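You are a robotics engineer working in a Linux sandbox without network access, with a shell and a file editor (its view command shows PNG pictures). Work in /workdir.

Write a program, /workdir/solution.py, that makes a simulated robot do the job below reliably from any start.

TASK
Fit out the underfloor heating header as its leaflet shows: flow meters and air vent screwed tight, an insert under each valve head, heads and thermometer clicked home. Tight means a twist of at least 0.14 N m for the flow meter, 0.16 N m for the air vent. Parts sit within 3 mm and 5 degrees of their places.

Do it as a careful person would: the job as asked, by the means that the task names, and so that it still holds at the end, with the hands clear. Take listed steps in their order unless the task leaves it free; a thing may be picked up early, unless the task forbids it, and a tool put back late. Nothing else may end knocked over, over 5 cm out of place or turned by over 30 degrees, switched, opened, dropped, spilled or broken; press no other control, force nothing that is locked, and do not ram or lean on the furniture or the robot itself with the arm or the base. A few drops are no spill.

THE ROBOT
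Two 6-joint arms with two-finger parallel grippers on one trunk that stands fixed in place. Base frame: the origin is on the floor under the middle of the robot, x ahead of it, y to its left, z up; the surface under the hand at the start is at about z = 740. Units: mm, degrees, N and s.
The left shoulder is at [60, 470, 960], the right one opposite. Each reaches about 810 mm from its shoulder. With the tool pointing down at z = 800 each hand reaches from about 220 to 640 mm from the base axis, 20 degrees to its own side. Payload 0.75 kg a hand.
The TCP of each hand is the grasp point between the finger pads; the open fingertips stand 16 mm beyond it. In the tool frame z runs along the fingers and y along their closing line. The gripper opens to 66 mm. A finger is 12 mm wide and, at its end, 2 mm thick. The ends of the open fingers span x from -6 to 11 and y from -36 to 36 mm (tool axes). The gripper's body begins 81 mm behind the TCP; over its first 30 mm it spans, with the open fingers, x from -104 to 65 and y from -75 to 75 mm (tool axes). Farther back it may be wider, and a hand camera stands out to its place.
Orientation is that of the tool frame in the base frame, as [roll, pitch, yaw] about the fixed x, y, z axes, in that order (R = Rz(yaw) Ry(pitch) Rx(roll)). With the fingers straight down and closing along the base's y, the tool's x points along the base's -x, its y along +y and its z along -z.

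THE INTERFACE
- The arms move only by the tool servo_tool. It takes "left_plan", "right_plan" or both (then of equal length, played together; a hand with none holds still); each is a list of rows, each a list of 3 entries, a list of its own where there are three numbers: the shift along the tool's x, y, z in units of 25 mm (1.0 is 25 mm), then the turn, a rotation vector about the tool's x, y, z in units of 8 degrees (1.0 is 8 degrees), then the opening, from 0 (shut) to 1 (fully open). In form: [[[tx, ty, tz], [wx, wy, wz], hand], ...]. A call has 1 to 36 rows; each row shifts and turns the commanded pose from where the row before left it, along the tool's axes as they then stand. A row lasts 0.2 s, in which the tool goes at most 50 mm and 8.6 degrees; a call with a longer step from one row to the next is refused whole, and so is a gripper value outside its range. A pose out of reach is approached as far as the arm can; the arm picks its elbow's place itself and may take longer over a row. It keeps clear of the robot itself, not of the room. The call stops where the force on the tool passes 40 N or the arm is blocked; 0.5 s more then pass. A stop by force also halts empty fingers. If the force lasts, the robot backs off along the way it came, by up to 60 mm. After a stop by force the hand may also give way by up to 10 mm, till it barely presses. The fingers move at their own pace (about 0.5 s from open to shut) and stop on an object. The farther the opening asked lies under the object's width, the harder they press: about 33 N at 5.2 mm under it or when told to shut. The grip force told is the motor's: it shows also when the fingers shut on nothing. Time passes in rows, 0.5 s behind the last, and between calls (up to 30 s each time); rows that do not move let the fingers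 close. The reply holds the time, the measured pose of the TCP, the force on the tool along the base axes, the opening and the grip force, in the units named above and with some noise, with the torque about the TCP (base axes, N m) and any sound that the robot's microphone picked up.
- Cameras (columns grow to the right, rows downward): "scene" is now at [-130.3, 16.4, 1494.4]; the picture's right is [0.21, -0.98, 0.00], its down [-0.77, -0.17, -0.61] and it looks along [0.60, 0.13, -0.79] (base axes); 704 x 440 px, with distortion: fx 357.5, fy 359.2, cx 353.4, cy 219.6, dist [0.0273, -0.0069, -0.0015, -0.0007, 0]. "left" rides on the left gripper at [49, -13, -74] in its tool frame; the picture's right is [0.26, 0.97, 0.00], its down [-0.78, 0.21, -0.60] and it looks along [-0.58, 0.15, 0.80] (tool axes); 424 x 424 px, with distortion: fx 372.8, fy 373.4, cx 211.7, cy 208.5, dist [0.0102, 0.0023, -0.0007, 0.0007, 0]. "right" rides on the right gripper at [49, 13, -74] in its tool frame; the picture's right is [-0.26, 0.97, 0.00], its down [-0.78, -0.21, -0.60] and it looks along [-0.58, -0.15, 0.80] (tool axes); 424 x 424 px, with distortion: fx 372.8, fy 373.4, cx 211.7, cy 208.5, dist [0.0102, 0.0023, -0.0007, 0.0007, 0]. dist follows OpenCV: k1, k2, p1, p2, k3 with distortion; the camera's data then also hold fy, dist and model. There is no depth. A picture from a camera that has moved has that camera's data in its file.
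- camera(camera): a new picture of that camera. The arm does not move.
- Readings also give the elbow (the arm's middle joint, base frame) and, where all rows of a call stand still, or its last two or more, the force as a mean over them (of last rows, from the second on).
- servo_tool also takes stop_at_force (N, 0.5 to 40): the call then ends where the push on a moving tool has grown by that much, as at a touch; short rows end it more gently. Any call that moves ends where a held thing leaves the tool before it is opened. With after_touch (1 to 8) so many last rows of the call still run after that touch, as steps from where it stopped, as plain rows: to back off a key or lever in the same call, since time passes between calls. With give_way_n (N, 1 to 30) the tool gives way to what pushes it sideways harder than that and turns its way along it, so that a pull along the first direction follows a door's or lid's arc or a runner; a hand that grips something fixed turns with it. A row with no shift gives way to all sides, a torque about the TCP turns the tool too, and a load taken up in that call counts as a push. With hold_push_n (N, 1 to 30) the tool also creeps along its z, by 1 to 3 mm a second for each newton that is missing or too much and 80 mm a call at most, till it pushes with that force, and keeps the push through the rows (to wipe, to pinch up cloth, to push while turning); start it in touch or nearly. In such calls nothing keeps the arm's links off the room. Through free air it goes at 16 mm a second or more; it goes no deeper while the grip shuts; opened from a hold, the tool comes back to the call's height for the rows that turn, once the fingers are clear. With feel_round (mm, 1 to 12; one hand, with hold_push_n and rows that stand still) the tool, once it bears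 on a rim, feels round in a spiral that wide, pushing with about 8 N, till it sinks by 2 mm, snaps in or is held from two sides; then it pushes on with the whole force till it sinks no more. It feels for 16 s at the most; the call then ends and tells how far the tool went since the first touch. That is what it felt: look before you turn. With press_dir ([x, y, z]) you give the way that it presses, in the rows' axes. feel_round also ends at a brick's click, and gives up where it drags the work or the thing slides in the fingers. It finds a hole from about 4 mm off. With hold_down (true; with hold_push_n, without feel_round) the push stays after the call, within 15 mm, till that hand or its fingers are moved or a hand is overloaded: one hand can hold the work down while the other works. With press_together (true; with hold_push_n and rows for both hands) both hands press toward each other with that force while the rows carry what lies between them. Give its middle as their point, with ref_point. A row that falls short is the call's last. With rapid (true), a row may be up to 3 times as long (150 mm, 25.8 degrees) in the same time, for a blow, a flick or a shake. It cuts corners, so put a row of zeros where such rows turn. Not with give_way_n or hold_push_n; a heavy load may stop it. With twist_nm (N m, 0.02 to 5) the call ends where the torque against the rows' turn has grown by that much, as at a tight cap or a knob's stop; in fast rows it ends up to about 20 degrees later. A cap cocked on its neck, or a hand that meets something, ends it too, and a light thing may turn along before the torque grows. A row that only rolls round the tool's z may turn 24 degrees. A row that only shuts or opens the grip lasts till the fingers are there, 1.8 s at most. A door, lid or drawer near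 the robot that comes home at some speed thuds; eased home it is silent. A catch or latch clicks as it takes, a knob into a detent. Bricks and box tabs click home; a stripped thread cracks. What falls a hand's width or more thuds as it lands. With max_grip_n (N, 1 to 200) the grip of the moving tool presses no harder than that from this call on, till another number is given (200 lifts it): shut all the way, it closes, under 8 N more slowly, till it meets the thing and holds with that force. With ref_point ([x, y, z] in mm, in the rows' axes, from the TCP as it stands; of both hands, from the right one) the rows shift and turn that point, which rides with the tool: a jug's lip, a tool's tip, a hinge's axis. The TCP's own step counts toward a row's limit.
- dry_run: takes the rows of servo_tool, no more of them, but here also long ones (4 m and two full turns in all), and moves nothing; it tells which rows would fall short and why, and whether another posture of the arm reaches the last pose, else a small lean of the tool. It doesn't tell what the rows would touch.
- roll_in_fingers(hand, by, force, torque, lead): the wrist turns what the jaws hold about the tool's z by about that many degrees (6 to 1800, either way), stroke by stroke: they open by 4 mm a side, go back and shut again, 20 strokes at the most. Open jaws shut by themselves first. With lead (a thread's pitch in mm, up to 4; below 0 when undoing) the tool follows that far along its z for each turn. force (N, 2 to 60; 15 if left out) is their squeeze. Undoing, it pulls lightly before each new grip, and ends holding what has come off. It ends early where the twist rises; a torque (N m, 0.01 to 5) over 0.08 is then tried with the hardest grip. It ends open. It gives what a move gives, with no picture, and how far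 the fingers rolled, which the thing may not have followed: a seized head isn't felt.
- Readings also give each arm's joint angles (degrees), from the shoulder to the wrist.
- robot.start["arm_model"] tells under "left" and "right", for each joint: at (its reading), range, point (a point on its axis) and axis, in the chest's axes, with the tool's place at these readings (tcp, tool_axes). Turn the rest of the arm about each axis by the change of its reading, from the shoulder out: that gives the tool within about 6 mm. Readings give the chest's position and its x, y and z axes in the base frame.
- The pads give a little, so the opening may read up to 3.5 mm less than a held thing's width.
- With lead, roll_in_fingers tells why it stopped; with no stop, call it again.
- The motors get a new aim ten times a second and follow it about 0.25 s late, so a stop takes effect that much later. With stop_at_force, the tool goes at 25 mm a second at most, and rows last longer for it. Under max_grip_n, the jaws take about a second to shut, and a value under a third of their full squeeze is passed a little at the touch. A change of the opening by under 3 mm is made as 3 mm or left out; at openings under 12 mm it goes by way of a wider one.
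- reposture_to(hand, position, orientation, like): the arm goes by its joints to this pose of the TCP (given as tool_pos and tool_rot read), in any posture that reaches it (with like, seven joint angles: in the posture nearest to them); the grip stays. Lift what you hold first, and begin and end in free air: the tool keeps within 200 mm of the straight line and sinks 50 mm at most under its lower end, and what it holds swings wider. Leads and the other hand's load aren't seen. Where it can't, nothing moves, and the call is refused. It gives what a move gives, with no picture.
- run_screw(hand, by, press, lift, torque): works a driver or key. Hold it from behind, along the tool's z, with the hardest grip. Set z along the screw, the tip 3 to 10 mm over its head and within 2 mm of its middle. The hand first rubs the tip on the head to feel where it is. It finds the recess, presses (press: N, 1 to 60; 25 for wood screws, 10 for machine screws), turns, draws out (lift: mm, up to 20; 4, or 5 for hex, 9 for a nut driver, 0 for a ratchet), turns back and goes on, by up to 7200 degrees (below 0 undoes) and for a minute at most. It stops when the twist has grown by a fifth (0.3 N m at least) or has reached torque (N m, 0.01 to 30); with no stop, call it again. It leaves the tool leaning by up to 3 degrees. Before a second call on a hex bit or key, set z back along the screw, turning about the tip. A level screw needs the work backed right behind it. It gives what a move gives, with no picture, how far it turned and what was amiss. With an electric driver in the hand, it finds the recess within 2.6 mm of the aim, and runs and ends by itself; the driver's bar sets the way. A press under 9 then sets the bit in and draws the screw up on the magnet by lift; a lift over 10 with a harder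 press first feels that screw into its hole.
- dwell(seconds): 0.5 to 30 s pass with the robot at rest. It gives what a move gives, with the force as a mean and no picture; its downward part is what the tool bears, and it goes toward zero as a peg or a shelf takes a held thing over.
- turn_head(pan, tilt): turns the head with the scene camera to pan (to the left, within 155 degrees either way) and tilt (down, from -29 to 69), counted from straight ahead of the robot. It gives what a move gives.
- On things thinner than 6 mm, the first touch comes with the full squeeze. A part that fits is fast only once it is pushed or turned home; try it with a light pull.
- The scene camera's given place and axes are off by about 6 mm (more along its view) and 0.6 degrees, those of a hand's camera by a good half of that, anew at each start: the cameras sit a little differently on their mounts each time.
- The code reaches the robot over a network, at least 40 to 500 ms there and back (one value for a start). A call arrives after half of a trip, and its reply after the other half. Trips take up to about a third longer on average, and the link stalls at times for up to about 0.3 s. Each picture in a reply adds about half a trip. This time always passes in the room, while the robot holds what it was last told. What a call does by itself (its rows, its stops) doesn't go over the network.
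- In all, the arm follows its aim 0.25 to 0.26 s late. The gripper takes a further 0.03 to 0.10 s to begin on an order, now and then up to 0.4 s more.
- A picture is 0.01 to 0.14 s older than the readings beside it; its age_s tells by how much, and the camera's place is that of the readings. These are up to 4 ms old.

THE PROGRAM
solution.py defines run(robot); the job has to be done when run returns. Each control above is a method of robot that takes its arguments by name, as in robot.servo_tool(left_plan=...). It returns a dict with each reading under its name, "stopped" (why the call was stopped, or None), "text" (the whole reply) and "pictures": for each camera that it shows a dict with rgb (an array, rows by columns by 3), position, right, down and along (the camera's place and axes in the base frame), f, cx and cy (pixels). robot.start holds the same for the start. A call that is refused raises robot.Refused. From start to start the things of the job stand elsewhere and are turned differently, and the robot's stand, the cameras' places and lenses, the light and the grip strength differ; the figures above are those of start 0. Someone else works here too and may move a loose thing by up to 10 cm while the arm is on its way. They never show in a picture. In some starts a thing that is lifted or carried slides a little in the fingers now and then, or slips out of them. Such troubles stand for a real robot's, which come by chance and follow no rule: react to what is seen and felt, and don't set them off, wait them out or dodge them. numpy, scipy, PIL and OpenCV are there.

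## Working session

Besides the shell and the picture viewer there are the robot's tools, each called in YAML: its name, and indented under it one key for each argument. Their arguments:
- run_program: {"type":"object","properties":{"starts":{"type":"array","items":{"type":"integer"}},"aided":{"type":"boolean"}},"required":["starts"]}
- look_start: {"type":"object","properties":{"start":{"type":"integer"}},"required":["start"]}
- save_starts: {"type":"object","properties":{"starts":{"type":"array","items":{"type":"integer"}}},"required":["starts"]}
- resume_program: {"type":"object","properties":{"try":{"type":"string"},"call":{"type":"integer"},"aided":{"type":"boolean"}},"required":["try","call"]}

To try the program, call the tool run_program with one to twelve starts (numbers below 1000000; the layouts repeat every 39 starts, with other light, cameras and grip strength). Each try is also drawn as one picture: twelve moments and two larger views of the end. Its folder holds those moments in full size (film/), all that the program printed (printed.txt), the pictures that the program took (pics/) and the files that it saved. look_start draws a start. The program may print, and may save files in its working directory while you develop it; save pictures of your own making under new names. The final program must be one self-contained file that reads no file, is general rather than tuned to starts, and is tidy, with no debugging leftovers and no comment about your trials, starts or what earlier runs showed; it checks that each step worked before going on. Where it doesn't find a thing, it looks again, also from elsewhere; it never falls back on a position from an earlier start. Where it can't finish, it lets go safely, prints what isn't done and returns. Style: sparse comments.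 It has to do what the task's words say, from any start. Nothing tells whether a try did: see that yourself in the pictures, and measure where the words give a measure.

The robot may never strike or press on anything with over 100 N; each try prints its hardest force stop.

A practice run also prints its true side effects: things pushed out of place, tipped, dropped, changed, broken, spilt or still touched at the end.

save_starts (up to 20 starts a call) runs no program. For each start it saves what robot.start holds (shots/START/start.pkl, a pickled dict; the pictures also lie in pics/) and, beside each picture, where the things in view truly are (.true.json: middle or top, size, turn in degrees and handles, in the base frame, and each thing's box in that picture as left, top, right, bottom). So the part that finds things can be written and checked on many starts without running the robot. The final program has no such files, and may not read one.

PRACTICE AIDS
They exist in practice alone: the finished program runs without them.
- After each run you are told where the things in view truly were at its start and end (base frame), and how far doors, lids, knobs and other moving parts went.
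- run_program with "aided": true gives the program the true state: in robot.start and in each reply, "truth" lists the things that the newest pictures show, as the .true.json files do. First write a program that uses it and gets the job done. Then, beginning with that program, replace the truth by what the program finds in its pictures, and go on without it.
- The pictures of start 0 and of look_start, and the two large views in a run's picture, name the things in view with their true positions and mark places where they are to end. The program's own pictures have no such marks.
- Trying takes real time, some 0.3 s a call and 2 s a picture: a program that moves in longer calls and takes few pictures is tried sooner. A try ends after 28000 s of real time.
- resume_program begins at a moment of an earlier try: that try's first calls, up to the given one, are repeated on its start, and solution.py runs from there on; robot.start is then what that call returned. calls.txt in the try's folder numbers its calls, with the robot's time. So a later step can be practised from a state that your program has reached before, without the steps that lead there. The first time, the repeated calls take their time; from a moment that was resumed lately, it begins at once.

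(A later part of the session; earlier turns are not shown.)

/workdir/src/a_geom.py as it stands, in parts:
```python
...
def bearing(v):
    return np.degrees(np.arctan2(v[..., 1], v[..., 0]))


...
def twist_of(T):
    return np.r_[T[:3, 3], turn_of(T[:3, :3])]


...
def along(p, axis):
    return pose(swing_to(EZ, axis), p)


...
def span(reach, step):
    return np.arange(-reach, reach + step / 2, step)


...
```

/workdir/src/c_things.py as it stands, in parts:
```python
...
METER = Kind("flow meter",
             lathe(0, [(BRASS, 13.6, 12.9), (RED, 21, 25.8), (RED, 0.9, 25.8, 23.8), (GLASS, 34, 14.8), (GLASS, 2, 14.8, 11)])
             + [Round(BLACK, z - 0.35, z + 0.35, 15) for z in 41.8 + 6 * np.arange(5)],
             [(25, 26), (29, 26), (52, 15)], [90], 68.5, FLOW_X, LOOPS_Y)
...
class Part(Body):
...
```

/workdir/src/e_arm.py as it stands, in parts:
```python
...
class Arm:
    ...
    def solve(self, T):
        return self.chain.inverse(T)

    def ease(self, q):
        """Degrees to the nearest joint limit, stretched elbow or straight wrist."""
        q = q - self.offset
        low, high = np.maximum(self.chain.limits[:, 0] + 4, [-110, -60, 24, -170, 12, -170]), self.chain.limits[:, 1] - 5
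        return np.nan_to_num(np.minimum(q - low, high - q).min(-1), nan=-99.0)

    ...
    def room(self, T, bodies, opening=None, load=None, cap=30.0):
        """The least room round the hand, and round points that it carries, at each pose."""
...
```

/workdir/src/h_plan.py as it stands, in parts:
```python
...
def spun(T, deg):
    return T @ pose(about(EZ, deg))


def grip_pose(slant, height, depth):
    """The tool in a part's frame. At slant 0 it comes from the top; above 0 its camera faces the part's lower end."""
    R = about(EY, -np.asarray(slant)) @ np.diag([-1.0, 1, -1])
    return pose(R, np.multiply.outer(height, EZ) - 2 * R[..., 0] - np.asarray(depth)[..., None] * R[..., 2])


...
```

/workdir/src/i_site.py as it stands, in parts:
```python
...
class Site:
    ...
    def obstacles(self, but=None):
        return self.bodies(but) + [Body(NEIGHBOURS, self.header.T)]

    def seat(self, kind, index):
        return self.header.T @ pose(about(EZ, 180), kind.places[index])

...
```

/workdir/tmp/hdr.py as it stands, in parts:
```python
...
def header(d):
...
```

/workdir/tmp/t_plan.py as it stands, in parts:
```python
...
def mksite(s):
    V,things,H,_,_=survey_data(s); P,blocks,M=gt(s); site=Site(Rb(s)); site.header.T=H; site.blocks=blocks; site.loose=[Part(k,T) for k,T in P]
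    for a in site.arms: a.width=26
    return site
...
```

```bash
cd /workdir && cat src/h_plan.py src/i_site.py tmp/dev.py tmp/lib.py tmp/t_plan.py
```

```text
# ---------------------------------------------------------------- choosing grips

SPINS = np.arange(0, 360, 10.0)
SPARES = ((14, 0.0), (9, 0.5), (5, 1.5))
BACK = pose(None, [0, 0, -45])
REGRASP = 4.0


def spun(T, deg):
    return T @ pose(about(EZ, deg))


def grip_pose(slant, height, depth):
    """The tool in a part's frame. At slant 0 it comes from the top; above 0 its camera faces the part's lower end."""
    R = about(EY, -np.asarray(slant)) @ np.diag([-1.0, 1, -1])
    return pose(R, np.multiply.outer(height, EZ) - 2 * R[..., 0] - np.asarray(depth)[..., None] * R[..., 2])


class Grips:
    """Ways to hold a kind of part, with a cost for being less safe; those that `fit` suit the header."""

    def __init__(self, kind):
        slants = np.r_[np.arange(20, 66, 3), np.arange(-150, 20, 10), np.arange(70, 151, 10)]
        slant, which, depth = grid(slants, range(len(kind.grips)), (4, 7, 10, 13)).T
        height, width = np.array(kind.grips)[which].T
        G = grip_pose(slant, height, depth)
        ok = [gaps(apply(T, hull(w + 1, 1)[0]), [Body(kind.pieces)], 3).min() > -0.3 for T, w in zip(G, width)]
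        self.G, self.width, self.slant = G[ok], width[ok], slant[ok]
        self.cost = (0.3 * which + ((depth - 4) / 7) ** 2 + (width != width[0]) + (np.abs(slant - 40) / 60) ** 2)[ok]
        self.fit = (self.slant >= 20) & (self.slant <= 65) & (self.width == width[0])
        self.cost[~self.fit] = (0.3 * which + ((depth - 4) / 7) ** 2 + (width != width[0]))[ok][~self.fit]


grips_of = functools.lru_cache(None)(Grips)


def strain(arm, *poses):
    """A cost that grows as any of these poses nears the arm's limits."""
    Q = np.array([arm.solve(T) for T in poses])
    ease = np.where(np.ptp(Q, axis=0).max(-1) < 70, arm.ease(Q).min(0), -99)
    return np.where(ease > -3, 2 * np.exp(-np.maximum(ease, -3) / 4), np.inf)


def squeeze(room):
    """A cost that grows as the room round the hand runs out."""
    return np.where(room > -5, 3 * np.exp(-np.maximum(room, -5) / 1.7), np.inf)


def cheapest(bound, extra, limit=np.inf):
    """The least of bound + extra(index), and its index; `extra` is asked only where it can matter."""
    order, best = np.argsort(bound, axis=None), (limit, None)
    for k in range(0, len(order), 100):
        i = order[k:k + 100]
        i = i[bound.flat[i] < best[0]]
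        if not len(i):
            break
        total = bound.flat[i] + extra(*np.unravel_index(i, bound.shape))
        if total.min() < best[0]:
            best = total.min(), np.unravel_index(i[total.argmin()], bound.shape)
    return best


def rooms(arm, T, openings, bodies):
    room = np.zeros(len(T))
    for opening in np.unique(openings):
        room[openings == opening] = arm.room(T[openings == opening], bodies, opening, cap=9)
    return room


def table_strain(arm, T):
    """The cost of taking or leaving a thing on the table at these poses of the tool."""
    cost, slope = np.full(T.shape[:-2], np.inf), np.abs(T[..., 2, 1])
    ok = (slope < 0.72) & (T[..., 2, 2] < -0.35)
    cost[ok] = strain(arm, T[ok], T[ok] @ BACK, shifted(T[ok], 60 * EZ)) + 3 * slope[ok] ** 2
    return cost


def seat_costs(arm, kind, seat, G, bodies, spins=SPINS):
    """The cost of seating a part with each of these grips, for each turn of the grip round the part."""
    T = spun(seat, spins) @ G[:, None]
    cost = strain(arm, T, shifted(T, 45 * EZ), T @ BACK)
    ok = cost < min(cost.min() + 6, np.inf)
    cost[~ok] = np.inf
    cost[ok] += squeeze(arm.room(T[ok], bodies, kind.grips[0][1] + 7, cap=9)) if ok.any() else 0
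    return cost


def onward_costs(arm, kind, seat, bodies):
    """The same for all grips of a kind. Only the thermometer has to go in at the turn at which it is taken."""
    grips = grips_of(kind)
    cost = np.full((len(grips.G), len(SPINS)), np.inf)
    cost[grips.fit] = seat_costs(arm, kind, seat, grips.G[grips.fit], bodies)
    return cost if kind is THERMOMETER else np.broadcast_to(cost.min(1, keepdims=True), cost.shape)


def levelled(part):
    """The part's pose, turned round its axis so that x points down where that is free to choose."""
    if part.kind is THERMOMETER:
        return part.T
    return spun(part.T, bearing(-part.T[2, :3]))


class Pick:
    """The best way for an arm to take a part, given what it costs to go on with each grip."""

    def __init__(self, arm, part, onward, bodies, limit=np.inf):
        grips = grips_of(part.kind)
        self.arm, self.part = arm, part
        T = spun(levelled(part), SPINS) @ grips.G[:, None]
        bound = grips.cost[:, None] + onward + part.tries + 4 * max(0.7 - part.quality, 0) + np.zeros(len(SPINS))
        bound[bound < limit] += table_strain(arm, T[bound < limit])
        spare, care = np.array(SPARES).T

        def extra(g, k, s):
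            return squeeze(rooms(arm, T[g, k], grips.width[g] + spare[s], bodies))

        self.cost, index = cheapest(bound[..., None] + care, extra, limit)
        if index is None:
            self.cost = np.inf
        else:
            g, k, s = index
            self.T, self.width, self.opening = T[g, k], grips.width[g], grips.width[g] + spare[s]
            dbg_set(self, slant=grips.slant[g], g=g, onward=np.broadcast_to(onward, bound.shape)[g, k])


def plan_pick(parts, onward, bodies_but, limit=25.0):
    """The best pick of any of the parts, and whether it can go straight to the header. `onward` is by arm."""
    best, direct = None, True
    for part, arm in itertools.product(parts, onward):
        pick = Pick(arm, part, onward[arm], bodies_but(part), limit)
        if pick.cost < limit:
            best, limit = pick, pick.cost
    least = min(cost.min() for cost in onward.values()) + REGRASP
    for part, arm in itertools.product(parts, onward) if least < limit else ():
        pick = Pick(arm, part, least + 0.7 * (onward[arm].min() + REGRASP > least + 1), bodies_but(part), limit)
        if pick.cost < limit:
            best, limit, direct = pick, pick.cost, False
    return best, direct


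def plan_put(arm, part, held, spots, onward, bodies):
    """Where to lay a held part down so that it can be taken again with a grip that suits the header."""
    kind = part.kind
    lies = np.concatenate([kind.resting(tilt, np.arange(0, 360 if tilt % 180 else 1, 30.0)[:, None], spots[None])
                           .reshape(-1, 4, 4) for tilt in kind.rests])
    Q = spun(lies[:, None], np.arange(0, 360, 5.0)[None])
    if kind is THERMOMETER:
        lies = Q[:, ::6].reshape(-1, 4, 4)
        Q = spun(lies[:, None], np.arange(0, 30, 5.0)[None])
    puts = table_strain(arm, Q @ inv(held))
    T = Q[np.arange(len(Q)), puts.argmin(1)]
    bound = puts.min(1)
    ok = np.isfinite(bound)
    if ok.any():
        bound[ok] += squeeze(arm.room(T[ok] @ inv(held), bodies, arm.width + 12, cap=9))
    grips, again = grips_of(kind), np.full(len(T), np.inf)
    for other, cost in onward.items():
        cost = cost + grips.cost[:, None]
        g = np.flatnonzero(cost.min(1) < cost.min() + 2.5)
        g = g[np.unique(grips.slant[g], return_index=True)[1]][::2]
        for k in np.flatnonzero(bound < 12) if len(g) else ():
            tools = spun(levelled(Part(kind, T[k])), SPINS[::2]) @ grips.G[g, None]
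            again[k] = min(again[k], (table_strain(other, tools) + cost[g, ::2]).min())
    least = min(cost.min() for cost in onward.values())

    def extra(ks):
        direct = [min(Pick(a, Part(kind, T[k]), cost, bodies, least + 10).cost for a, cost in onward.items()) for k in ks]
        return np.minimum(direct, least + 12)

    order = np.argsort(bound + np.minimum(again, least + 12))[:12]
    total = bound[order] + extra(order)
    return T[order[total.argmin()]] if np.isfinite(total.min()) else None


def plan_strokes(arms, part, bodies):
    """The arm, the grip and the two ends of the longest swing round a standing part."""
    best, width = (0.0, None), part.kind.grips[0][1]
    for arm, slant in itertools.product(arms, range(25, 66, 5)):
        spins = bearing(part.foot - arm.chain.shoulder) + span(84, 3.0)
        for height in [h for h, w in part.kind.grips if w == width]:
            G = grip_pose(slant, height, 6)
            T = spun(along(part.foot, part.axis), spins) @ G
            ok = strain(arm, T, T @ BACK) < 2.5
            if 3 * ok.sum() > best[0]:
                ok[ok] = arm.room(T[ok], bodies, width + 9, cap=5) > 1
                ends = np.flatnonzero(np.diff(np.r_[0, ok, 0])).reshape(-1, 2) - [0, 1]
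                for a, b in spins[ends]:
                    worth = min(b - a, 110) * (1 - 0.1 * (height != part.kind.grips[0][0]) - abs(slant - 45) / 200)
                    if worth > best[0]:
                        best = worth, (arm, G, (a + b) / 2 + np.array([1, -1]) * min(b - a - 2, 96) / 2)
    return best[1]
# ---------------------------------------------------------------- what is where

class Site:
    """The robot's knowledge of the bench, and the looking that keeps it true."""

    def __init__(self, robot):
        self.robot, self.rng = robot, np.random.default_rng(1)
        self.arms = [Arm(robot, name) for name in ("left", "right")]
        self.header, self.blocks, self.loose, self.fitted = Body(HEADER, pose(None, [540, 20, TOP])), [], [], {}

    def fixtures(self):
        return [self.header, Body(LEAFLET, self.header.T), Body(BENCH, self.header.T), *self.fitted.values()]

    def bodies(self, but=None):
        """What the cameras may see."""
        return [b for b in self.fixtures() + self.blocks + self.loose if b is not but]

    def obstacles(self, but=None):
        return self.bodies(but) + [Body(NEIGHBOURS, self.header.T)]

    def seat(self, kind, index):
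        return self.header.T @ pose(about(EZ, 180), kind.places[index])

    def spots(self, step=4.0):
        """Points on the table, the header's board and the blocks."""
        P = apply(self.header.T, grid(np.arange(-240, 290, step), span(488, step), [0]))
        for body in [self.header, *self.blocks]:
            top = body.pieces[0].corners[:, 2].max()
            P[gaps(P + (top - 2) * EZ, [Body(body.pieces[:1], body.T)], 5) < 0, 2] += top
        return P[gaps(P + 12 * EZ, self.fixtures(), 5) > 2]

    def park(self, but=None):
        for arm in self.arms:
            if arm is not but and np.abs(arm.q - arm.home()).max() > 8:
                arm.travel(arm.home(), self.obstacles())

    def go(self, arm, q, but=None, load=None, pace=1.0):
        self.park(arm)
        arm.travel(q, self.obstacles(but), load, pace)

    def find_header(self):
        picture = self.robot.start["pictures"]["scene"]
        for pan in (0, -15, 15, None):
            view = View(picture, camera_pose(picture))
            self.header.T = pose(None, [540, 20, TOP])
            poses = shifted(self.header.T, grid(span(170, 5), span(220, 5), [0]))
            bench = [Body(BENCH, self.header.T)]
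            if acquire(view, self.header, poses, bench, blur=1.5, spread=(20, 20, 8, 0.7, 0.7, 2))[0] > 0.27:
                return
            if pan is not None:
                for arm in self.arms:
                    arm.travel(arm.home(), bench)
                self.robot.turn_head(pan=pan, tilt=50)
                picture = self.robot.camera(camera="scene")["pictures"]["scene"]
        raise Trouble("the header is not to be seen")

    def calibrate(self):
        calibration = Calibration(self.arms, self.header)
        calibration.solve()
        self.park()
        for arm, sights in zip(self.arms, calibration.sights):
            views = [arm.first_view]
            calibration.see_fingers(arm, views)
            for count in (7, 4, 4):
                for q in calibration.best_views(arm, self.rng, self.obstacles(), count):
                    self.go(arm, q)
                    views.append(arm.look())
                    calibration.see_header(arm, views[-1], self.fixtures()[1:], 10 if len(sights) < 2 else 5)
                if len(sights) >= 6:
                    break
            else:
                raise Trouble("the %s hand's camera does not make out the header" % arm.name)
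            calibration.see_fingers(arm, views)
            dbg('calibrated', arm.name, len(sights), arm.offset, twist_of(self.header.T))

    def survey(self, marks, arms, most, distances=(280, 380)):
        """Views from above that show these points."""
        options, bodies = [], self.fixtures()
        for arm in arms:
            targets = marks[self.rng.integers(len(marks), size=4000)]
            T, Q = viewpoints(arm, self.rng, targets, distances, (0, 60), len(targets))
            i = np.argsort((T @ arm.mount)[:, 2, 2] + self.rng.uniform(0, 0.2, len(T)))[:30 + 10 * most]
            for k in i[arm.room(T[i], self.obstacles(), OPEN, cap=45) > 30] if len(i) else ():
                view = arm.first_view.moved(T[k] @ arm.mount, [Body(fingers(OPEN, -62, 5), T[k])])
                to = marks - view.eye
                shown = view.inside(view.project(marks), 30) & (angle(to, -EZ) < 50) & (to @ view.T[:3, 2] > 0)
                shown[shown] = cast(bodies + view.cover, view.eye, unit(to[shown]))[0] > norm(to[shown], axis=1)
                options.append((arm, Q[k], shown * unit(to)[:, 2] ** 2))
        chosen, seen = [], np.zeros(len(marks))
        while options and len(chosen) < most:
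            gains = [np.maximum(shown - seen, 0).mean() for _, _, shown in options]
            if max(gains) < 0.012:
                break
            chosen.append(options.pop(int(np.argmax(gains))))
            seen = np.maximum(seen, chosen[-1][2])
        dbg('survey', len(chosen), (seen > 0).mean())
        views = []
        for arm in sorted(arms, key=lambda a: -np.abs(a.q - a.home()).max()):
            for q in tour(arm.q, [q for a, q, _ in chosen if a is arm]):
                self.go(arm, q)
                if arm.opening < OPEN:
                    arm.hand(OPEN)
                views.append(arm.look())
        return views

    def search(self, near=None, radius=130.0):
        """Looks over the whole table, or round a point, and notes what lies there."""
        marks = self.spots(22.0) + 15 * EZ
        if near is None:
            self.update(self.survey(marks, self.arms, 14), whole=True)
        else:
            marks = marks[np.argsort(norm(marks - near, axis=1))[:int(np.pi * (radius / 22) ** 2)]]
            self.update(self.survey(marks, [min(self.arms, key=lambda a: norm(a.chain.shoulder - near))], 3))

    def update(self, views, whole=False):
        """Follows the known things into these views, forgets those that have gone and adds new ones."""
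        proofs = [Evidence(view, self.fixtures()) for view in views]
        if not proofs:
            return
        if whole:
            self.blocks = find_blocks(proofs, self.header.T, self.fixtures()) or self.blocks
        for part in list(self.loose):
            bare, shown = likeness(part.kind, part.T[None], proofs, TABLE)[:, 0]
            if shown > 0.4:
                trial = refit(Part(part.kind, part.T), proofs, self.bodies(part), lean=4.0)
                dbg('  follow', part.kind.name, trial.quality, bare, shown, trial.middle - part.middle)
                if trial.quality > 0.55:
                    part.T, part.quality, part.views = trial.T, trial.quality, views
                elif bare > -0.2 or shown > 0.8:
                    self.loose.remove(part)
        spots = self.spots()
        spots = spots[(gaps(spots + 12 * EZ, self.loose, 12) > 8) & np.any([p.sees(spots, 40) for p in proofs], 0)]
        for part in find_parts(proofs, spots, self.bodies()):
            if not any(overlap(part, other) for other in self.loose) and (part.quality > 0.62 or not self.spare(part.kind)):
                part.views = views
                self.loose.append(part)
                dbg('  new', part.kind.name, part.quality, part.middle, part.axis)
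        for part in self.loose:
            if part.kind is THERMOMETER and part.views is views:
                read_dial(part, proofs)
        snap('update', views, self.loose + self.blocks, self.fixtures())

    def spare(self, kind):
        """Whether as many of a kind are known as the job needs."""
        return sum(p.kind is kind for p in [*self.loose, *self.fitted.values()]) >= len(kind.places)
import pickle,time,os
np.set_printoptions(suppress=True,linewidth=220,precision=2)
class Tap:
    """dev: logs all calls"""
    def __init__(s,robot): s._r=robot; s.start=robot.start; s.Refused=robot.Refused; s.log=[]; s.n=0; s.truth={}
    def __getattr__(s,k):
        f=getattr(s._r,k)
        def g(**a):
            r=f(**a); s.n+=k!='camera' or 0
            s.log.append((k,a,{x:y for x,y in r.items() if x!='pictures'})); return r
        return g
def park(arm): return arm.solve(pose(np.diag([-1.,1,-1]),[300,400*arm.side,1020]))
def start0(robot):
    arms=[Arm(robot,h) for h in('left','right')]; x,guess,_=pickle.load(open('/workdir/runs/008_start0/log.pkl','rb'))
    header=Body(HEADER,pose(None,guess)); cal=Calibration(arms,header); cal.guess=guess; cal.x=x
    header.T,off,mounts=cal.unpack(x)
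    for a,o,m in zip(arms,off,mounts): a.offset,a.mount=o,m
    pass
    return arms,header,cal
def grip_pose(theta,h,d,spin=0):
    R=about(EZ,spin)@about(EY,-theta)@np.diag([-1.,1,-1]); return pose(R,h*EZ-R@np.array([2,0,d]))
def tell(arm,tag=''):
    r=arm.reply; n=arm.name; extra=[l for l in r['text'].split('\n') if not any(l.startswith(k) for k in('t:','left_','right_','chest','head','left joints','right joints'))]
    print(tag,'t',r['t'],'p',arm.T[:3,3],'F',r[n+'_ft_force'],'M',r[n+'_wrist_torque'],'w',arm.width,r[n+'_gripper_force'],'lag',arm.chain.inverse(arm.command)-arm.angles,extra)
def save(obj,name):
    class P(pickle.Pickler):
        def persistent_id(s,o):
            if isinstance(o,Tap): return 'robot'
            if isinstance(o,type) and globals().get(o.__name__) is o and o.__module__==Arm.__module__: return 'c:'+o.__name__
            if isinstance(o,Kind): return 'k:%d'%KINDS.index(o)
            for k in('HEADER','LEAFLET','BENCH'):
                if o is globals()[k]: return 'c:'+k
            for i,k in enumerate(KINDS):
                if o is k.pieces: return 'p:%d'%i
    P(open(name,'wb')).dump(obj)
def load(name,robot=None):
    class U(pickle.Unpickler):
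        def persistent_load(s,k): return robot if k=='robot' else globals()[k[2:]] if k[0]=='c' else KINDS[int(k[2:])] if k[0]=='k' else KINDS[int(k[2:])].pieces
    return U(open(name,'rb')).load()
def upright(T,u):
    z=T[:3,2]; x=unit(u-z*(u@z)); return pose(np.c_[x,np.cross(z,x),z],T[:3,3])
def spun(T,deg): return T@pose(about(EZ,deg))
import glob,pickle,sys,time,json,os,warnings
def dbg(*a): pass
def snap(*a): pass
def dbg_set(o,**k): o.__dict__.update(k)
for _f in sorted(glob.glob('/workdir/src/*.py')): exec(compile(open(_f).read(),_f,'exec'))
np.set_printoptions(suppress=True,linewidth=220,precision=2)
def canvas(view,s=2,gamma=.75):
    return cv2.resize((255*np.clip(view.rgb/255,0,1)**gamma).astype(np.uint8),None,fx=s,fy=s,interpolation=cv2.INTER_CUBIC)
def dots(im,uv,s,col=(0,255,0)):
    col=np.broadcast_to(col,(len(uv),3))
    for p,c in zip(uv,col):
        x,y=((p+.5)*s-.5).round().astype(int)
        if 0<=x<im.shape[1]-1 and 0<=y<im.shape[0]-1: im[y:y+1+(s>2.5),x:x+1+(s>2.5)]=c
    return im
def sheet(ims,cols,f='/workdir/tmp/a.png'):
    H=max(i.shape[0] for i in ims);W=max(i.shape[1] for i in ims)
    ims=[cv2.copyMakeBorder(np.ascontiguousarray(i),0,H-i.shape[0],0,W-i.shape[1],0) for i in ims]
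    while len(ims)%cols: ims.append(np.zeros((H,W,3),np.uint8))
    cv2.imwrite(f,np.vstack([np.hstack(ims[i:i+cols]) for i in range(0,len(ims),cols)])[...,::-1])
def overlay(view,bodies,others=(),s=2,rot=True,text=''):
    im=canvas(view,s)
    for b in bodies:
        o=Outline(view,b,[x for x in list(bodies)+list(others) if x is not b],2.0); dots(im,o.uv,s,np.where(o.plain[:,None],(255,0,255),(0,255,0)))
    if rot and im.shape[0]==im.shape[1]: im=im[::-1,::-1].copy()
    cv2.putText(im,text,(3,16),0,.55,(255,255,0),1)
    return im
def mkview(d):
    v=View.__new__(View); v.__dict__.update(d); return v
def trace(log,name,start):
    """per servo call: commanded joints, measured joints, reply"""
    ch=Chain(start['arm_model'][name],start['chest position']); out=[]; C=None
    rd=lambda r:pose(Rotation.from_euler('xyz',r[name+'_tool_rot'],degrees=True).as_matrix(),r[name+'_tool_pos'])
    for i,(k,a,r) in enumerate(log):
        if k=='reposture_to' and a['hand']==name: C=pose(Rotation.from_euler('xyz',a['orientation'],degrees=True).as_matrix(),a['position'])
        elif k=='servo_tool' and name+'_plan' in a:
            for t,w,h in a[name+'_plan']: C=C@twist(np.r_[np.array(t)*25,np.array(w)*8])
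        else: continue
        out.append((i,ch.inverse(C),ch.inverse(rd(r)),r,a))
    return ch,out
def survey_data(s,run='015'):
    x,guess,log,truth,start,cal,H=pickle.load(open(f'/workdir/runs/{run}_start{s}/log.pkl','rb'))
    out=[]; things={}
    for tag,name,d,ang,w,tr in log:
        d=dict(d); d['rgb']=d['rgb'].astype(np.float32); v=mkview(d)
        for t in tr or []: things[tuple(t['centre'])]=t
        if tag!='scene':
            off,m=cal[name=='right']; T=Chain(start['arm_model'][name],start['chest position']).forward(ang+off); v=v.moved(T@m,[Body(fingers(w,-62,.5),T)])
        out.append((tag,v))
    return out,list(things.values()),H,start,cal
S12=[0,1,2,3,8,9,14,15,24,25,29,36]
def gt(s):
    res,blocks,M=pickle.load(open(f'/workdir/tmp/gt{s}.pkl','rb'))
    return [(KINDS[k],T) for k,T,t in res],[Body([box(WOOD,(-b/2,b/2),(-a/2,a/2),(0,h))],T) for (a,b,h),T in blocks],M
exec(open('/workdir/tmp/lib.py').read())
class Rb:
    def __init__(s,k): s.start=pickle.load(open(f'shots/{k}/start.pkl','rb'))
def mksite(s):
    V,things,H,_,_=survey_data(s); P,blocks,M=gt(s); site=Site(Rb(s)); site.header.T=H; site.blocks=blocks; site.loose=[Part(k,T) for k,T in P]
    for a in site.arms: a.width=26
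    return site
if __name__=='__main__':
  for s in map(int,sys.argv[1:]):
    site=mksite(s); print('start',s,site.header.T[:2,3])
    for kind in KINDS:
        n=len(kind.places); nat=site.arms[0 if kind in(METER,INSERT) else 1]; g=grips_of(kind); idx=list(range(n))[::-nat.side]
        first=next((i for i in idx if seat_costs(nat,kind,site.seat(kind,i),g.G[g.fit][::5],site.obstacles()).min()<3),idx[-1]); order=sorted(idx,key=lambda i:abs(i-first))
        for i in order:
            t=time.time(); seat=site.seat(kind,i); onward={a:onward_costs(a,kind,seat,site.obstacles()) for a in site.arms}; t1=time.time(); o=''
            for rep in range(3):
                pick,direct=plan_pick([p for p in site.loose if p.kind is kind],onward,site.obstacles)
                if pick is None: o+=' NONE'; break
                o+=' | %s sl %d open %d cost %.1f (onward %.1f)'%(pick.arm.name,pick.slant,pick.opening-pick.width,pick.cost,pick.onward)
                if direct: break
                sp=site.spots(30.); sp=sp[(gaps(sp+10*EZ,[b for b in site.obstacles(pick.part) if b.pieces is not BENCH],60)>50)&(sp[:,0]>site.header.T[0,3]-205)&(np.abs(sp[:,1])<330)&(sp[:,0]<520)]; sp=sp[np.linspace(0,len(sp)-1,12).astype(int)]
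                pick.arm.width=pick.width; T=plan_put(pick.arm,pick.part,inv(pick.T)@pick.part.T,sp,onward,site.obstacles(pick.part))
                if T is None: o+=' NOPUT'; break
                pick.part.T=T; o+=' put %s tilt %d'%(pick.part.middle[:2].round(),angle(T[:3,2],EZ))
            part=pick.part if pick else [p for p in site.loose if p.kind is kind][0]; site.loose.remove(part); part.T=seat; 
            if kind in(METER,VENT):
                st=plan_strokes(site.arms,part,site.obstacles()); o+=' || strokes '+('NONE' if st is None else '%s %d sl %d'%(st[0].name,st[2][0]-st[2][1],angle(st[1][:3,2],-EZ)))
            site.fitted[kind,i]=part
            print(' ',kind.name.split()[-1],i,'seat %.1f/%.1f'%tuple(c.min() for c in onward.values()),o,'  %.1f+%.1fs'%(t1-t,time.time()-t1),flush=True)
```

View /workdir/start0/pics/000_scene.png

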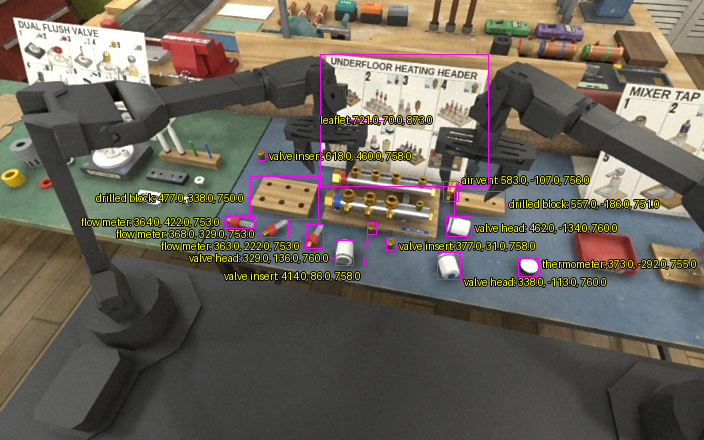

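```bash
cd /workdir && cat tmp/exp4.py tmp/exp5.py tmp/exp7.py; ls runs; ls runs/015_start0 runs/013*; cat tmp/o0.txt tmp/o1.txt
```

```text
def run(robot):
    robot=Tap(robot); views=[]
    try: go(robot,views)
    finally: pickle.dump((robot.log,views),open('log.pkl','wb'))
def go(robot,views):
    arms,header,cal=start0(robot); L,R=arms; arm=L
    world=[header,Body(LEAFLET,header.T),Body(BENCH,header.T)]
    shift=header.T[:3,3]-[512,70,740]; world.append(Body([box(WOOD,(-55,55),(-80,80),(0,20))],pose(None,np.array([477,338,740])+shift)))
    def look(tag):
        v=arm.look(); views.append((tag,v.__dict__|{'cover':[]},arm.T,arm.width,len(robot.log))); return v
    for a in arms: a.travel(park(a),world)
    G=grip_pose(48,25,6); c=np.array([363,222,753]); yaw=-13
    for attempt in range(3):
        a=heading(yaw); part=Body(METER.pieces,along(c+shift-36*a,a))
        T=upright(part.T,-EZ)@G; pre=T@pose(None,[0,0,-45]); print('q',arm.solve(T),arm.room(T,world,40))
        arm.hand(40); arm.travel(arm.solve(pre),world+[part]); v=look('pre'); robot.camera(camera='scene')
        t=min((t for t in robot.log[-1][2]['truth'] if t['name']=='flow meter'),key=lambda t:norm(np.array(t['centre'])-c)) if attempt<2 else None; print(t)
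        if t is None or norm(np.array(t['centre'])-c)<5: break
        c,yaw=np.array(t['centre']),t['yaw']
    for k in range(2): print(fit(part,[v],world,(6,6,6,3,3,.01),((14,9),(8,5),(5,3),(3,1.5)))[0],apply(part.T,36*EZ)-shift,part.T[:3,2])
    T=upright(part.T,-EZ)@G
    arm.move(T@pose(None,[0,0,-15])); print(arm.error(T@pose(None,[0,0,-15]))); arm.move(T,3); print(arm.error(T)); look('around')
    arm.hand(0,10); tell(arm,'grip10'); arm.hand(0,20); tell(arm,'grip20'); arm.hand(0,200); tell(arm,'grip'); look('gripped')
    held=inv(arm.T)@upright(part.T,-EZ)
    arm.move(shifted(arm.T,[0,0,80])); tell(arm,'lifted'); v=look('lifted')
    part.T=arm.T@held; print(fit(part,[v],world,(2,1,2,1,4,.01))[0]); h2=inv(arm.T)@part.T; print('slip',twist_of(inv(held)@h2)); held=h2
    port=header.T@pose(None,[FLOW_X,LOOPS_Y[2],RIM]); b=bearing(port[:3,3]-arm.chain.shoulder)
    at=lambda z,spin,d=(0,0):shifted(port,[d[0],d[1],0])@pose(about(EZ,spin),[0,0,z])
    spin=b+10; print('q',arm.solve(at(30,spin)@inv(held)),arm.solve(at(-10,spin)@inv(held)))
    arm.travel(arm.solve(at(45,spin)@inv(held)),world,apply(held,np.array([[0,0,0.],[0,0,70]])))
    rel=lambda:twist_of(inv(port)@spun(arm.T@held,-spin))
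    for z in (20,10):
        T=at(z,spin)@inv(held); arm.move(T,4); v=look('over'); part.T=arm.T@held; hd=Body(HEADER,header.T)
        a1=fit(part,[v],world,(2,1,2,1,4,.01))[0]; a2=fit(hd,[v],[part]+world[1:],(2,2,2,.3,.3,.3),((6,4),(4,2.5),(3,1.5)),port)[0]
        h2=inv(arm.T)@part.T; print('slip',twist_of(inv(held)@h2)); held=h2; port=hd.T@pose(None,[FLOW_X,LOOPS_Y[2],RIM])
        print('over',z,a1,a2,'hdr',twist_of(inv(header.T)@hd.T),'rel',rel())
    W=np.array([1,1,.25,.35,.35,.1])
    for d in((0,3),(-2,0),(0,-2),(1.3,0),(0,1.3),(0,0)):
        print('--- offset',d)
        arm.move(at(22,spin,d)@inv(held),4,free=False); arm.move(at(10,spin,d)@inv(held),4); print('rel',rel())
        for z in(7.5,5,3):
            arm.nudge(at(z,spin,d)@inv(held),held[:3,3],W); print('nudge',rel())
        z0=rel()[2]; start=arm.chain.forward(arm.goal)
        for z in (-2,-5,-9,-14,-19):
            ok=arm.move(shifted(start,[0,0,z-z0]),2,free=False); print('down',z,rel(),arm.reply['left_ft_force'],arm.reply['stopped'])
        v=look('in %s'%(d,)); part.T=arm.T@held; print(fit(part,[v],world,(2,1,2,1,4,.01))[0],'slip',twist_of(inv(held)@inv(arm.T)@part.T))
    tell(arm); print('calls',robot.n)
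    save((arms,header,world,part,held,port,spin),'state.pkl')
def run(robot):
    robot=Tap(robot); views=[]
    try: go(robot,views)
    finally: pickle.dump((robot.log,views),open('log.pkl','wb'))
def go(robot,views):
    print(robot.start.keys())
    arms,header,world,part,held,port,spin=load('/workdir/runs/012_start0/state.pkl',robot); arm=arms[0]
    arm.take(robot.start); arm.command=arm.read; arm.synced=False; arm.slack=Slack(); arm.way=np.zeros(6)
    def look(tag):
        v=arm.look(); views.append((tag,v.__dict__|{'cover':[]},arm.T,arm.width,len(robot.log))); return v
    def truth():
        return [(t['centre'],t['yaw'],t['tilt']) for t in robot.log[-1][2].get('truth',[]) if t['name']=='flow meter' and t['centre'][2]>800]
    p=robot.camera(camera='left')['pictures']['left']; print({k:v for k,v in p.items() if k!='rgb'})
    arm.hand(50); tell(arm,'open'); arm.command=arm.read; arm.sync(); tell(arm,'synced')
    part.T=header.T@pose(None,[FLOW_X,LOOPS_Y[2],RIM-8]); b=bearing(part.T[:3,3]-arm.chain.shoulder); spins=b+np.arange(-90,91,3.)
    for th in range(20,60,5):
        T=spun(part.T,spins)@grip_pose(th,25,6); q=arm.solve(T); ok=arm.ease(q)>2; r=np.full(len(T),-9.); r[ok]=arm.room(T[ok],world,36); print(th,(spins-b)[ok&(r>1)],q[ok][:,4].min() if ok.any() else 0)
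    G=grip_pose(35,25,6); hi,lo=b+30,b-30
    at=lambda s:spun(part.T,s)@G
    arm.hand(38); arm.move(at(spin),3); arm.play(arm.solve(at(np.linspace(spin,hi,6)[1:])),rest=1); v=look('start')
    print(fit(part,[v],world,(2,2,3,.1,.1,.01))[0],twist_of(inv(header.T)@part.T))
    for k in range(26):
        force=10 if k<20 else 15 if k<23 else 20
        e=arm.error(at(hi)); arm.hand(0,force); e2=arm.error(at(hi)); g=arm.reply['left_gripper_force']
        arm.goal=arm.solve(at(hi)); ok=arm.play(arm.solve(at(np.linspace(hi,lo,13)[1:])),free=False,rest=2); r=arm.reply
        F,M=np.array(r['left_mean force']),np.array(r['left_wrist_torque']); Mz=(M+np.cross(arm.T[:3,3]-part.T[:3,3],F)/1000)
        print(k,'grip',g,arm.width,'err',e[:3],e2[:3],'end',arm.error(at(lo)),'F',F,'M',Mz,truth(),r['stopped'],[l for l in r['text'].split('\n') if not l.startswith(('t:','left','right','chest','head','truth'))])
        arm.hand(36); arm.play(arm.solve(at(np.linspace(lo,hi,9)[1:])),rest=1)
        if k%3==2:
            v=look(str(k)); print('   fit',fit(part,[v],world,(.5,.5,3,.1,.1,.01))[0],twist_of(inv(header.T)@part.T),truth())
    save((arms,header,world,part,held,port,spin),'state.pkl')
def run(robot):
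    robot=Tap(robot); rng=np.random.default_rng(0); arms=[Arm(robot,h) for h in('left','right')]
    p=robot.start['pictures']['scene']; v=View(p,camera_pose(p)); header=Body(HEADER,pose(None,[540,20,TOP]))
    a,_=acquire(v,header,pose(None,grid(span(160,5),span(200,5),[0])+[540,20,TOP]),[Body(BENCH,header.T)],blur=1.5,spread=(20,20,8,.7,.7,2))
    cal=Calibration(arms,header); cal.solve(); print('header',a,twist_of(header.T))
    world=lambda:[header,Body(LEAFLET,header.T),Body(BENCH,header.T)]
    for arm in arms: arm.travel(park(arm),world())
    log=[]; truth=[robot.start.get('truth')]
    def keep(tag,arm,v):
        d=v.__dict__|{'cover':[]}; d['rgb']=d['rgb'].astype(np.float16); log.append((tag,arm.name,d,arm.angles,arm.width,robot.log[-1][2].get('truth')))
    for arm in arms:
        p=robot.start['pictures'][arm.name]; views=[View(p,np.eye(4))]; print('fingers',cal.see_fingers(arm,views))
        for k,q in enumerate(cal.best_views(arm,rng,world(),7)):
            arm.travel(q,world()); v=arm.look(); views.append(v); keep('cal',arm,v)
            a=cal.see_header(arm,v,world()[1:],10 if k<2 else 5); print(arm.name,q.round(),'agree',round(a,2),'hdr',twist_of(header.T)[[0,1,2,5]],'off',arm.offset)
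        print('fingers',cal.see_fingers(arm,views),cal.x[4:].reshape(2,12)[:,6:]); print('misfit',cal.misfit(cal.x)[28:].std())
        for x,y in((-150,90),(-130,320),(90,330)):
            target=apply(header.T,np.array([x,y*arm.side,10.])); T,q=viewpoints(arm,rng,target,(320,360),(0,60),2500)
            cost=angle((T@arm.mount)[:,:3,3]-target,EZ)+.1*np.abs(q[:,[3,5]]).sum(1); i=np.argsort(cost)[:60]; i=i[arm.room(T[i],world(),OPEN,cap=60)>40][0]
            arm.travel(q[i],world()); v=arm.look(); keep('survey',arm,v); print('survey',q[i].round(),cost[i])
        arm.travel(park(arm),world())
    p=robot.camera(camera='scene')['pictures']['scene']; v=View(p,camera_pose(p)); keep('scene',arm,v)
    print(robot.dwell(seconds=.5)['t'],time.process_time())
    pickle.dump((cal.x,cal.guess,log,truth,{k:v for k,v in robot.start.items() if k!='pictures'},[(a.offset,a.mount) for a in arms],header.T),open('log.pkl','wb'))
003_start9
004_start0
005_start0
006_start0
007_start0
007_start3
007_start7
008_start0
008_start24
009_start0
010_start0
011_start0
012_start0
013_start0
014_start0
015_start0
015_start1
015_start14
015_start15
015_start2
015_start24
015_start25
015_start29
015_start3
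015_start36
015_start8
015_start9
runs/013_start0:
calls.txt
film
film.png
log.pkl
pics
printed.txt
solution.py
state.pkl

runs/015_start0:
calls.txt
film
film.png
log.pkl
pics
printed.txt
solution.py
start 0 [509.3   69.55]
  meter 2 seat 0.0/0.2  | left sl 65 open 14 cost 0.6 (onward 0.1) || strokes left 96 sl 45   1.6+1.0s
  meter 1 seat 0.0/4.9  | left sl 47 open 14 cost 0.7 (onward 0.2) || strokes left 96 sl 39   1.6+1.2s
  meter 0 seat 0.0/inf  | left sl 56 open 14 cost 2.2 (onward 0.1) || strokes left 96 sl 39   1.7+1.2s
  vent 0 seat 0.1/0.0  | right sl 110 open 5 cost 11.5 (onward 4.0) put [ 328. -208.] tilt 89 | right sl 32 open 14 cost 0.2 (onward 0.1) || strokes right 96 sl 45   2.2+2.9s
  insert 2 seat 0.9/1.1  | left sl 47 open 14 cost 1.7 (onward 1.7)   2.8+0.1s
  insert 1 seat 0.9/1.8  | left sl 47 open 14 cost 1.7 (onward 1.7)   2.7+0.1s
  insert 0 seat 0.9/3.1  | left sl 53 open 14 cost 2.7 (onward 1.7)   2.6+0.4s
  head 0 seat 0.0/0.6  | right sl 62 open 14 cost 1.4 (onward 0.8)   2.6+0.4s
  head 1 seat 0.0/0.1  | right sl 44 open 14 cost 0.2 (onward 0.2)   2.8+1.6s
  head 2 seat 0.0/0.0  | left sl -150 open 14 cost 4.0 (onward 4.0) put [329. -58.] tilt 89 | right sl 56 open 14 cost 0.2 (onward 0.1)   3.1+8.7s
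  thermometer 0 seat 0.1/0.0  | right sl 44 open 14 cost 0.1 (onward 0.0)   2.7+0.0s
start 9 [454.4   68.18]
  meter 2 seat 0.0/0.0  | left sl 44 open 14 cost 0.9 (onward 0.2) || strokes left 96 sl 39   2.3+1.0s
  meter 1 seat 0.0/0.9  | left sl 65 open 14 cost 2.8 (onward 0.1) || strokes left 96 sl 34   2.2+1.3s
  meter 0 seat 0.0/34.0  | left sl 62 open 9 cost 4.0 (onward 0.0) || strokes left 96 sl 34   2.1+1.4s
  vent 0 seat 0.0/0.0  | right sl 59 open 14 cost 0.4 (onward 0.0) || strokes right 96 sl 39   3.4+1.8s
  insert 2 seat 0.9/0.9  | left sl 47 open 14 cost 1.7 (onward 1.7)   3.4+0.1s
  insert 1 seat 0.9/1.5  | left sl 47 open 14 cost 1.7 (onward 1.7)   3.4+0.1s
  insert 0 seat 0.9/1.9  | left sl 47 open 14 cost 1.7 (onward 1.7)   3.0+0.0s
  head 0 seat 0.0/0.1  | right sl 47 open 14 cost 0.3 (onward 0.3)   3.1+0.0s
  head 1 seat 0.0/0.0  | right sl 65 open 14 cost 0.4 (onward 0.1)   3.6+0.2s
  head 2 seat 0.0/0.0  | right sl 130 open 14 cost 4.2 (onward 4.0) put [ 274. -149.] tilt 89 | right sl 38 open 14 cost 0.0 (onward 0.0)   3.7+0.8s
  thermometer 0 seat 0.0/0.0  | right sl 32 open 14 cost 0.2 (onward 0.0)   3.3+0.0s
start 24 [609.4  -76.68]
  meter 0 seat 1.0/1.9  | left sl 59 open 14 cost 3.5 (onward 1.1) || strokes left 22 sl 54   0.2+0.2s
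  meter 1 seat inf/0.3  | left sl -150 open 14 cost 5.5 (onward 5.0) put [427. 304.] tilt 89 | left sl -150 open 14 cost 5.5 (onward 5.0) put [428.  64.] tilt 89 | left sl -100 open 14 cost 5.8 (onward 5.0) put [428.  64.] tilt 89 || strokes right 52 sl 50   0.3+2.6s
  meter 2 seat inf/0.1  | left sl -100 open 9 cost 10.2 (onward 4.8) put [428.  64.] tilt 89 | right sl 44 open 14 cost 1.4 (onward 0.3) || strokes right 76 sl 45   0.6+2.1s
  vent 0 seat inf/0.0  | right sl 90 open 14 cost 4.4 (onward 4.0) put [ 430. -176.] tilt 89 | right sl 32 open 14 cost 0.2 (onward 0.1) || strokes right 96 sl 45   1.3+1.2s
  insert 1 seat 2.1/1.2  | right sl 47 open 14 cost 1.8 (onward 1.7)   1.3+0.1s
  insert 2 seat 5.5/1.0  | left sl -60 open 14 cost 5.7 (onward 5.7) put [429.   4.] tilt 0 | right sl 47 open 14 cost 1.7 (onward 1.7)   1.4+2.8s
  insert 0 seat 1.7/1.8  | left sl 47 open 14 cost 1.8 (onward 1.8)   1.2+0.0s
  head 0 seat 0.0/0.1  | right sl 47 open 14 cost 0.3 (onward 0.2)   1.3+0.2s
  head 1 seat 2.6/0.0  | right sl 53 open 14 cost 0.5 (onward 0.1)   1.4+0.2s
  head 2 seat 21.1/0.0  | right sl 53 open 14 cost 1.0 (onward 0.0)   1.5+0.1s
  thermometer 0 seat inf/0.0  | right sl 26 open 14 cost 0.2 (onward 0.0)   1.6+0.0s
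start 15 [619.35 -30.7 ]
  meter 1 seat 2.2/2.2  | left sl 59 open 14 cost 4.0 (onward 2.7) || strokes NONE   0.1+0.1s
  meter 2 seat inf/0.3  | left sl -90 open 14 cost 5.5 (onward 5.0) put [439.  81.] tilt 89 | right sl 50 open 14 cost 2.0 (onward 0.7) || strokes right 46 sl 50   0.3+1.7s
  meter 0 seat 0.3/inf  | left sl 65 open 9 cost 4.9 (onward 0.4) || strokes left 46 sl 50   0.3+0.2s
  vent 0 seat inf/0.0  | right sl 50 open 14 cost 0.3 (onward 0.1) || strokes right 88 sl 50   0.9+0.4s
  insert 2 seat 2.4/1.2  | right sl 50 open 14 cost 2.3 (onward 1.7)   1.2+0.2s
  insert 1 seat 1.8/1.8  | left sl 47 open 14 cost 2.8 (onward 1.9)   1.1+0.1s
  insert 0 seat 1.3/2.5  | left sl 53 open 14 cost 2.7 (onward 1.7)   1.1+0.1s
  head 0 seat 0.0/0.4  | right sl 59 open 14 cost 1.1 (onward 0.7)   1.1+0.1s
  head 1 seat 0.9/0.1  | right sl 62 open 14 cost 0.5 (onward 0.3)   1.2+0.1s
  head 2 seat 10.4/0.0  | right sl 65 open 14 cost 0.3 (onward 0.1)   1.3+0.0s
  thermometer 0 seat inf/0.0  | right sl 20 open 14 cost 0.4 (onward 0.1)   1.3+0.1s
```

```bash
cd /workdir && export OMP_NUM_THREADS=1 OPENBLAS_NUM_THREADS=1 && cat > tmp/t_st.py <<'E'
exec(open('/workdir/tmp/t_plan.py').read().split("if __name__")[0])
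for s,x in((15,None),(15,607),(24,None),(29,None)):
    site=mksite(s); site.loose=[]
    if x: site.header.T[0,3]=x
    print('start',s,twist_of(site.header.T),site.arms[0].chain.crook,site.arms[0].chain.upper+site.arms[0].chain.fore,site.arms[0].chain.hand)
    for i in range(3):
        part=Part(METER,site.seat(METER,i)); res=[]
        for arm in site.arms:
            spins=bearing(part.foot-arm.chain.shoulder)+span(60,2.)
            for slant in list(range(40,86,3))+list(range(-70,-39,5)):
                for h in(25,29,32):
                  for d in(6,10):
                    T=spun(along(part.foot,part.axis),spins)@grip_pose(slant,h,d); ok=arm.ease(arm.solve(T))>-2
                    if ok.sum()<4: continue
                    n0=ok.sum(); ok[ok]=arm.room(T[ok],site.obstacles(),35,cap=5)>0
                    ends=np.flatnonzero(np.diff(np.r_[0,ok,0])).reshape(-1,2)-[0,1]
                    if len(ends): res.append((int(2*np.diff(ends).max()),int(2*n0),arm.name[0],slant,h,d))
        res.sort(reverse=True); print(' ',i,res[:4],[r for r in res if r[4]<32 and r[5]==6 and r[3]>0][:2])
E
python3 tmp/t_st.py; ls runs/013_start0/pics | head -8; head -12 runs/013_start0/calls.txt | cut -c1-200; grep -A7 "offset (0, 0)" runs/012_start0/printed.txt | head -20;  grep "down" runs/012_start0/printed.txt | head -12; df -h /workdir | tail -1
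```

```text
start 15 [619.35 -30.7  738.54   0.     0.    -0.04] 11.223352369670977 605.8636872710039 199.81491435826308
  0 [(60, 62, 'l', 55, 32, 10), (60, 62, 'l', 55, 32, 6), (60, 62, 'l', 55, 29, 10), (60, 62, 'l', 55, 25, 10)] [(56, 58, 'l', 55, 29, 6), (56, 58, 'l', 55, 25, 6)]
  1 [(28, 30, 'r', 61, 32, 10), (28, 30, 'r', 61, 29, 10), (28, 30, 'l', 61, 32, 10), (24, 26, 'l', 61, 29, 10)] []
  2 [(64, 66, 'r', 55, 32, 10), (60, 62, 'r', 55, 32, 6), (60, 62, 'r', 55, 29, 10), (60, 62, 'r', 55, 29, 6)] [(60, 62, 'r', 55, 29, 6), (56, 58, 'r', 55, 25, 6)]
start 15 [607.   -30.7  738.54   0.     0.    -0.04] 11.223352369670977 605.8636872710039 199.81491435826308
  0 [(72, 74, 'l', 55, 32, 10), (68, 70, 'l', 55, 32, 6), (68, 70, 'l', 55, 29, 6), (68, 70, 'l', 52, 32, 10)] [(68, 70, 'l', 55, 29, 6), (64, 66, 'l', 52, 29, 6)]
  1 [(40, 42, 'r', 58, 32, 10), (40, 42, 'r', 58, 29, 10), (40, 42, 'l', 58, 32, 10), (36, 38, 'r', 58, 25, 10)] [(32, 34, 'r', 58, 29, 6), (32, 34, 'r', 58, 25, 6)]
  2 [(68, 70, 'r', 55, 32, 6), (68, 70, 'r', 55, 29, 6), (68, 70, 'r', 52, 32, 10), (68, 70, 'r', 52, 32, 6)] [(68, 70, 'r', 55, 29, 6), (68, 70, 'r', 52, 29, 6)]
start 24 [609.4  -76.68 738.38   0.     0.     0.43] 11.23039047846094 605.8530471330909 199.82775082555474
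  0 [(44, 46, 'l', 58, 32, 10), (44, 46, 'l', 58, 29, 10), (40, 42, 'l', 58, 32, 6), (40, 42, 'l', 58, 29, 6)] [(40, 42, 'l', 58, 29, 6), (36, 38, 'l', 58, 25, 6)]
  1 [(64, 66, 'r', 55, 32, 10), (64, 66, 'r', 55, 32, 6), (64, 66, 'r', 55, 29, 10), (64, 66, 'r', 55, 25, 10)] [(60, 62, 'r', 55, 29, 6), (60, 62, 'r', 55, 25, 6)]
  2 [(88, 90, 'r', 52, 32, 10), (88, 90, 'r', 52, 32, 6), (88, 90, 'r', 52, 29, 10), (88, 90, 'r', 52, 29, 6)] [(88, 90, 'r', 52, 29, 6), (84, 86, 'r', 49, 29, 6)]
start 29 [609.87 -22.56 737.24   0.     0.     0.68] 11.220191893997486 605.9011281830025 199.72213197339946
  0 [(72, 74, 'l', 52, 32, 10), (72, 74, 'l', 52, 29, 10), (72, 74, 'l', 52, 25, 10), (68, 70, 'l', 52, 32, 6)] [(68, 70, 'l', 52, 29, 6), (68, 70, 'l', 52, 25, 6)]
  1 [(44, 46, 'l', 58, 32, 10), (40, 42, 'l', 58, 29, 10), (40, 42, 'l', 58, 25, 10), (36, 38, 'l', 58, 32, 6)] [(36, 38, 'l', 58, 29, 6), (36, 38, 'l', 58, 25, 6)]
  2 [(64, 66, 'r', 55, 32, 10), (64, 66, 'r', 55, 29, 10), (64, 66, 'r', 55, 25, 10), (60, 62, 'r', 55, 32, 6)] [(60, 62, 'r', 55, 29, 6), (60, 62, 'r', 55, 25, 6)]
045_left.json
045_left.png
053_left.json
053_left.png
070_left.json
070_left.png
087_left.json
087_left.png
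1 0.9 s reposture_to
2 5.6 s servo_tool
3 6.7 s reposture_to
4 11.6 s servo_tool
5 12.9 s servo_tool
6 20.2 s servo_tool
7 20.6 s camera
8 21.2 s camera
9 23.7 s servo_tool
10 26.8 s servo_tool
11 27.2 s camera
12 29.4 s servo_tool
--- offset (0, 0)
rel [ 2.2  -7.07 35.94 -1.41 -1.66 -0.63]
nudge [ 2.48 -8.61 35.9  -1.96 -1.87 -0.9 ]
nudge [-5.85 -6.39 -1.62 -0.15  0.55 -1.22]
nudge [-5.73 -6.07 -1.71  0.27  0.33 -1.69]
down -2 [-5.58 -6.08 -1.77  0.22  0.17 -1.52] [-16.7, 0.5, 22.3] None
down -5 [-5.43 -6.03 -1.71  0.27  0.03 -1.48] [-16.0, -2.0, 22.8] None
down -9 [-5.29 -6.38 -1.71  0.05 -0.14 -1.46] [-22.1, 2.2, 26.9] None
down -2 [-1.81  3.1  -2.87  0.34  0.34 -0.73] [0.1, -1.7, 4.1] None
down -5 [-1.25  3.68 -4.74  0.4   0.33 -0.56] [-0.9, -1.0, 6.5] None
down -9 [-0.13  2.88 -4.8   0.12  0.07 -0.64] [-1.1, -1.4, 7.3] None
down -14 [ 1.22  2.1  -4.99 -0.11 -0.32 -0.77] [-3.3, 1.2, 9.4] None
down -19 [ 1.2   0.07 -6.83 -0.59 -0.5  -0.79] [-4.7, 1.5, 8.2] None
down -2 [-1.09  6.15  0.58 -0.2   1.39  0.49] [-2.8, 3.8, -8.5] None
down -5 [ 2.15  6.61  2.15 -0.21  0.58  0.21] [0.8, 1.3, 5.0] None
down -9 [ 2.35  6.61  0.52 -0.21  0.48  0.18] [1.4, 1.2, 6.3] None
down -14 [ 3.17  6.42  0.21 -0.48  0.13  0.16] [-2.6, 3.3, 9.2] None
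down -19 [ 5.35  7.18  0.12 -0.55 -0.28  0.08] [-5.6, 7.5, 13.4] None
down -2 [10.68  6.08 11.34 -1.95 -0.1   1.56] [3.1, -3.0, -0.8] stopped in row 4 (left hand): the force on the tool passed its limit at 40 N (the readings are from after the stop); the commanded pose is now the measured one
down -5 [10.08  6.22  8.71 -0.79 -1.27  0.52] [-3.6, 9.5, 11.4] None
/dev/vda        252G  2.4G   79G   3% /
```

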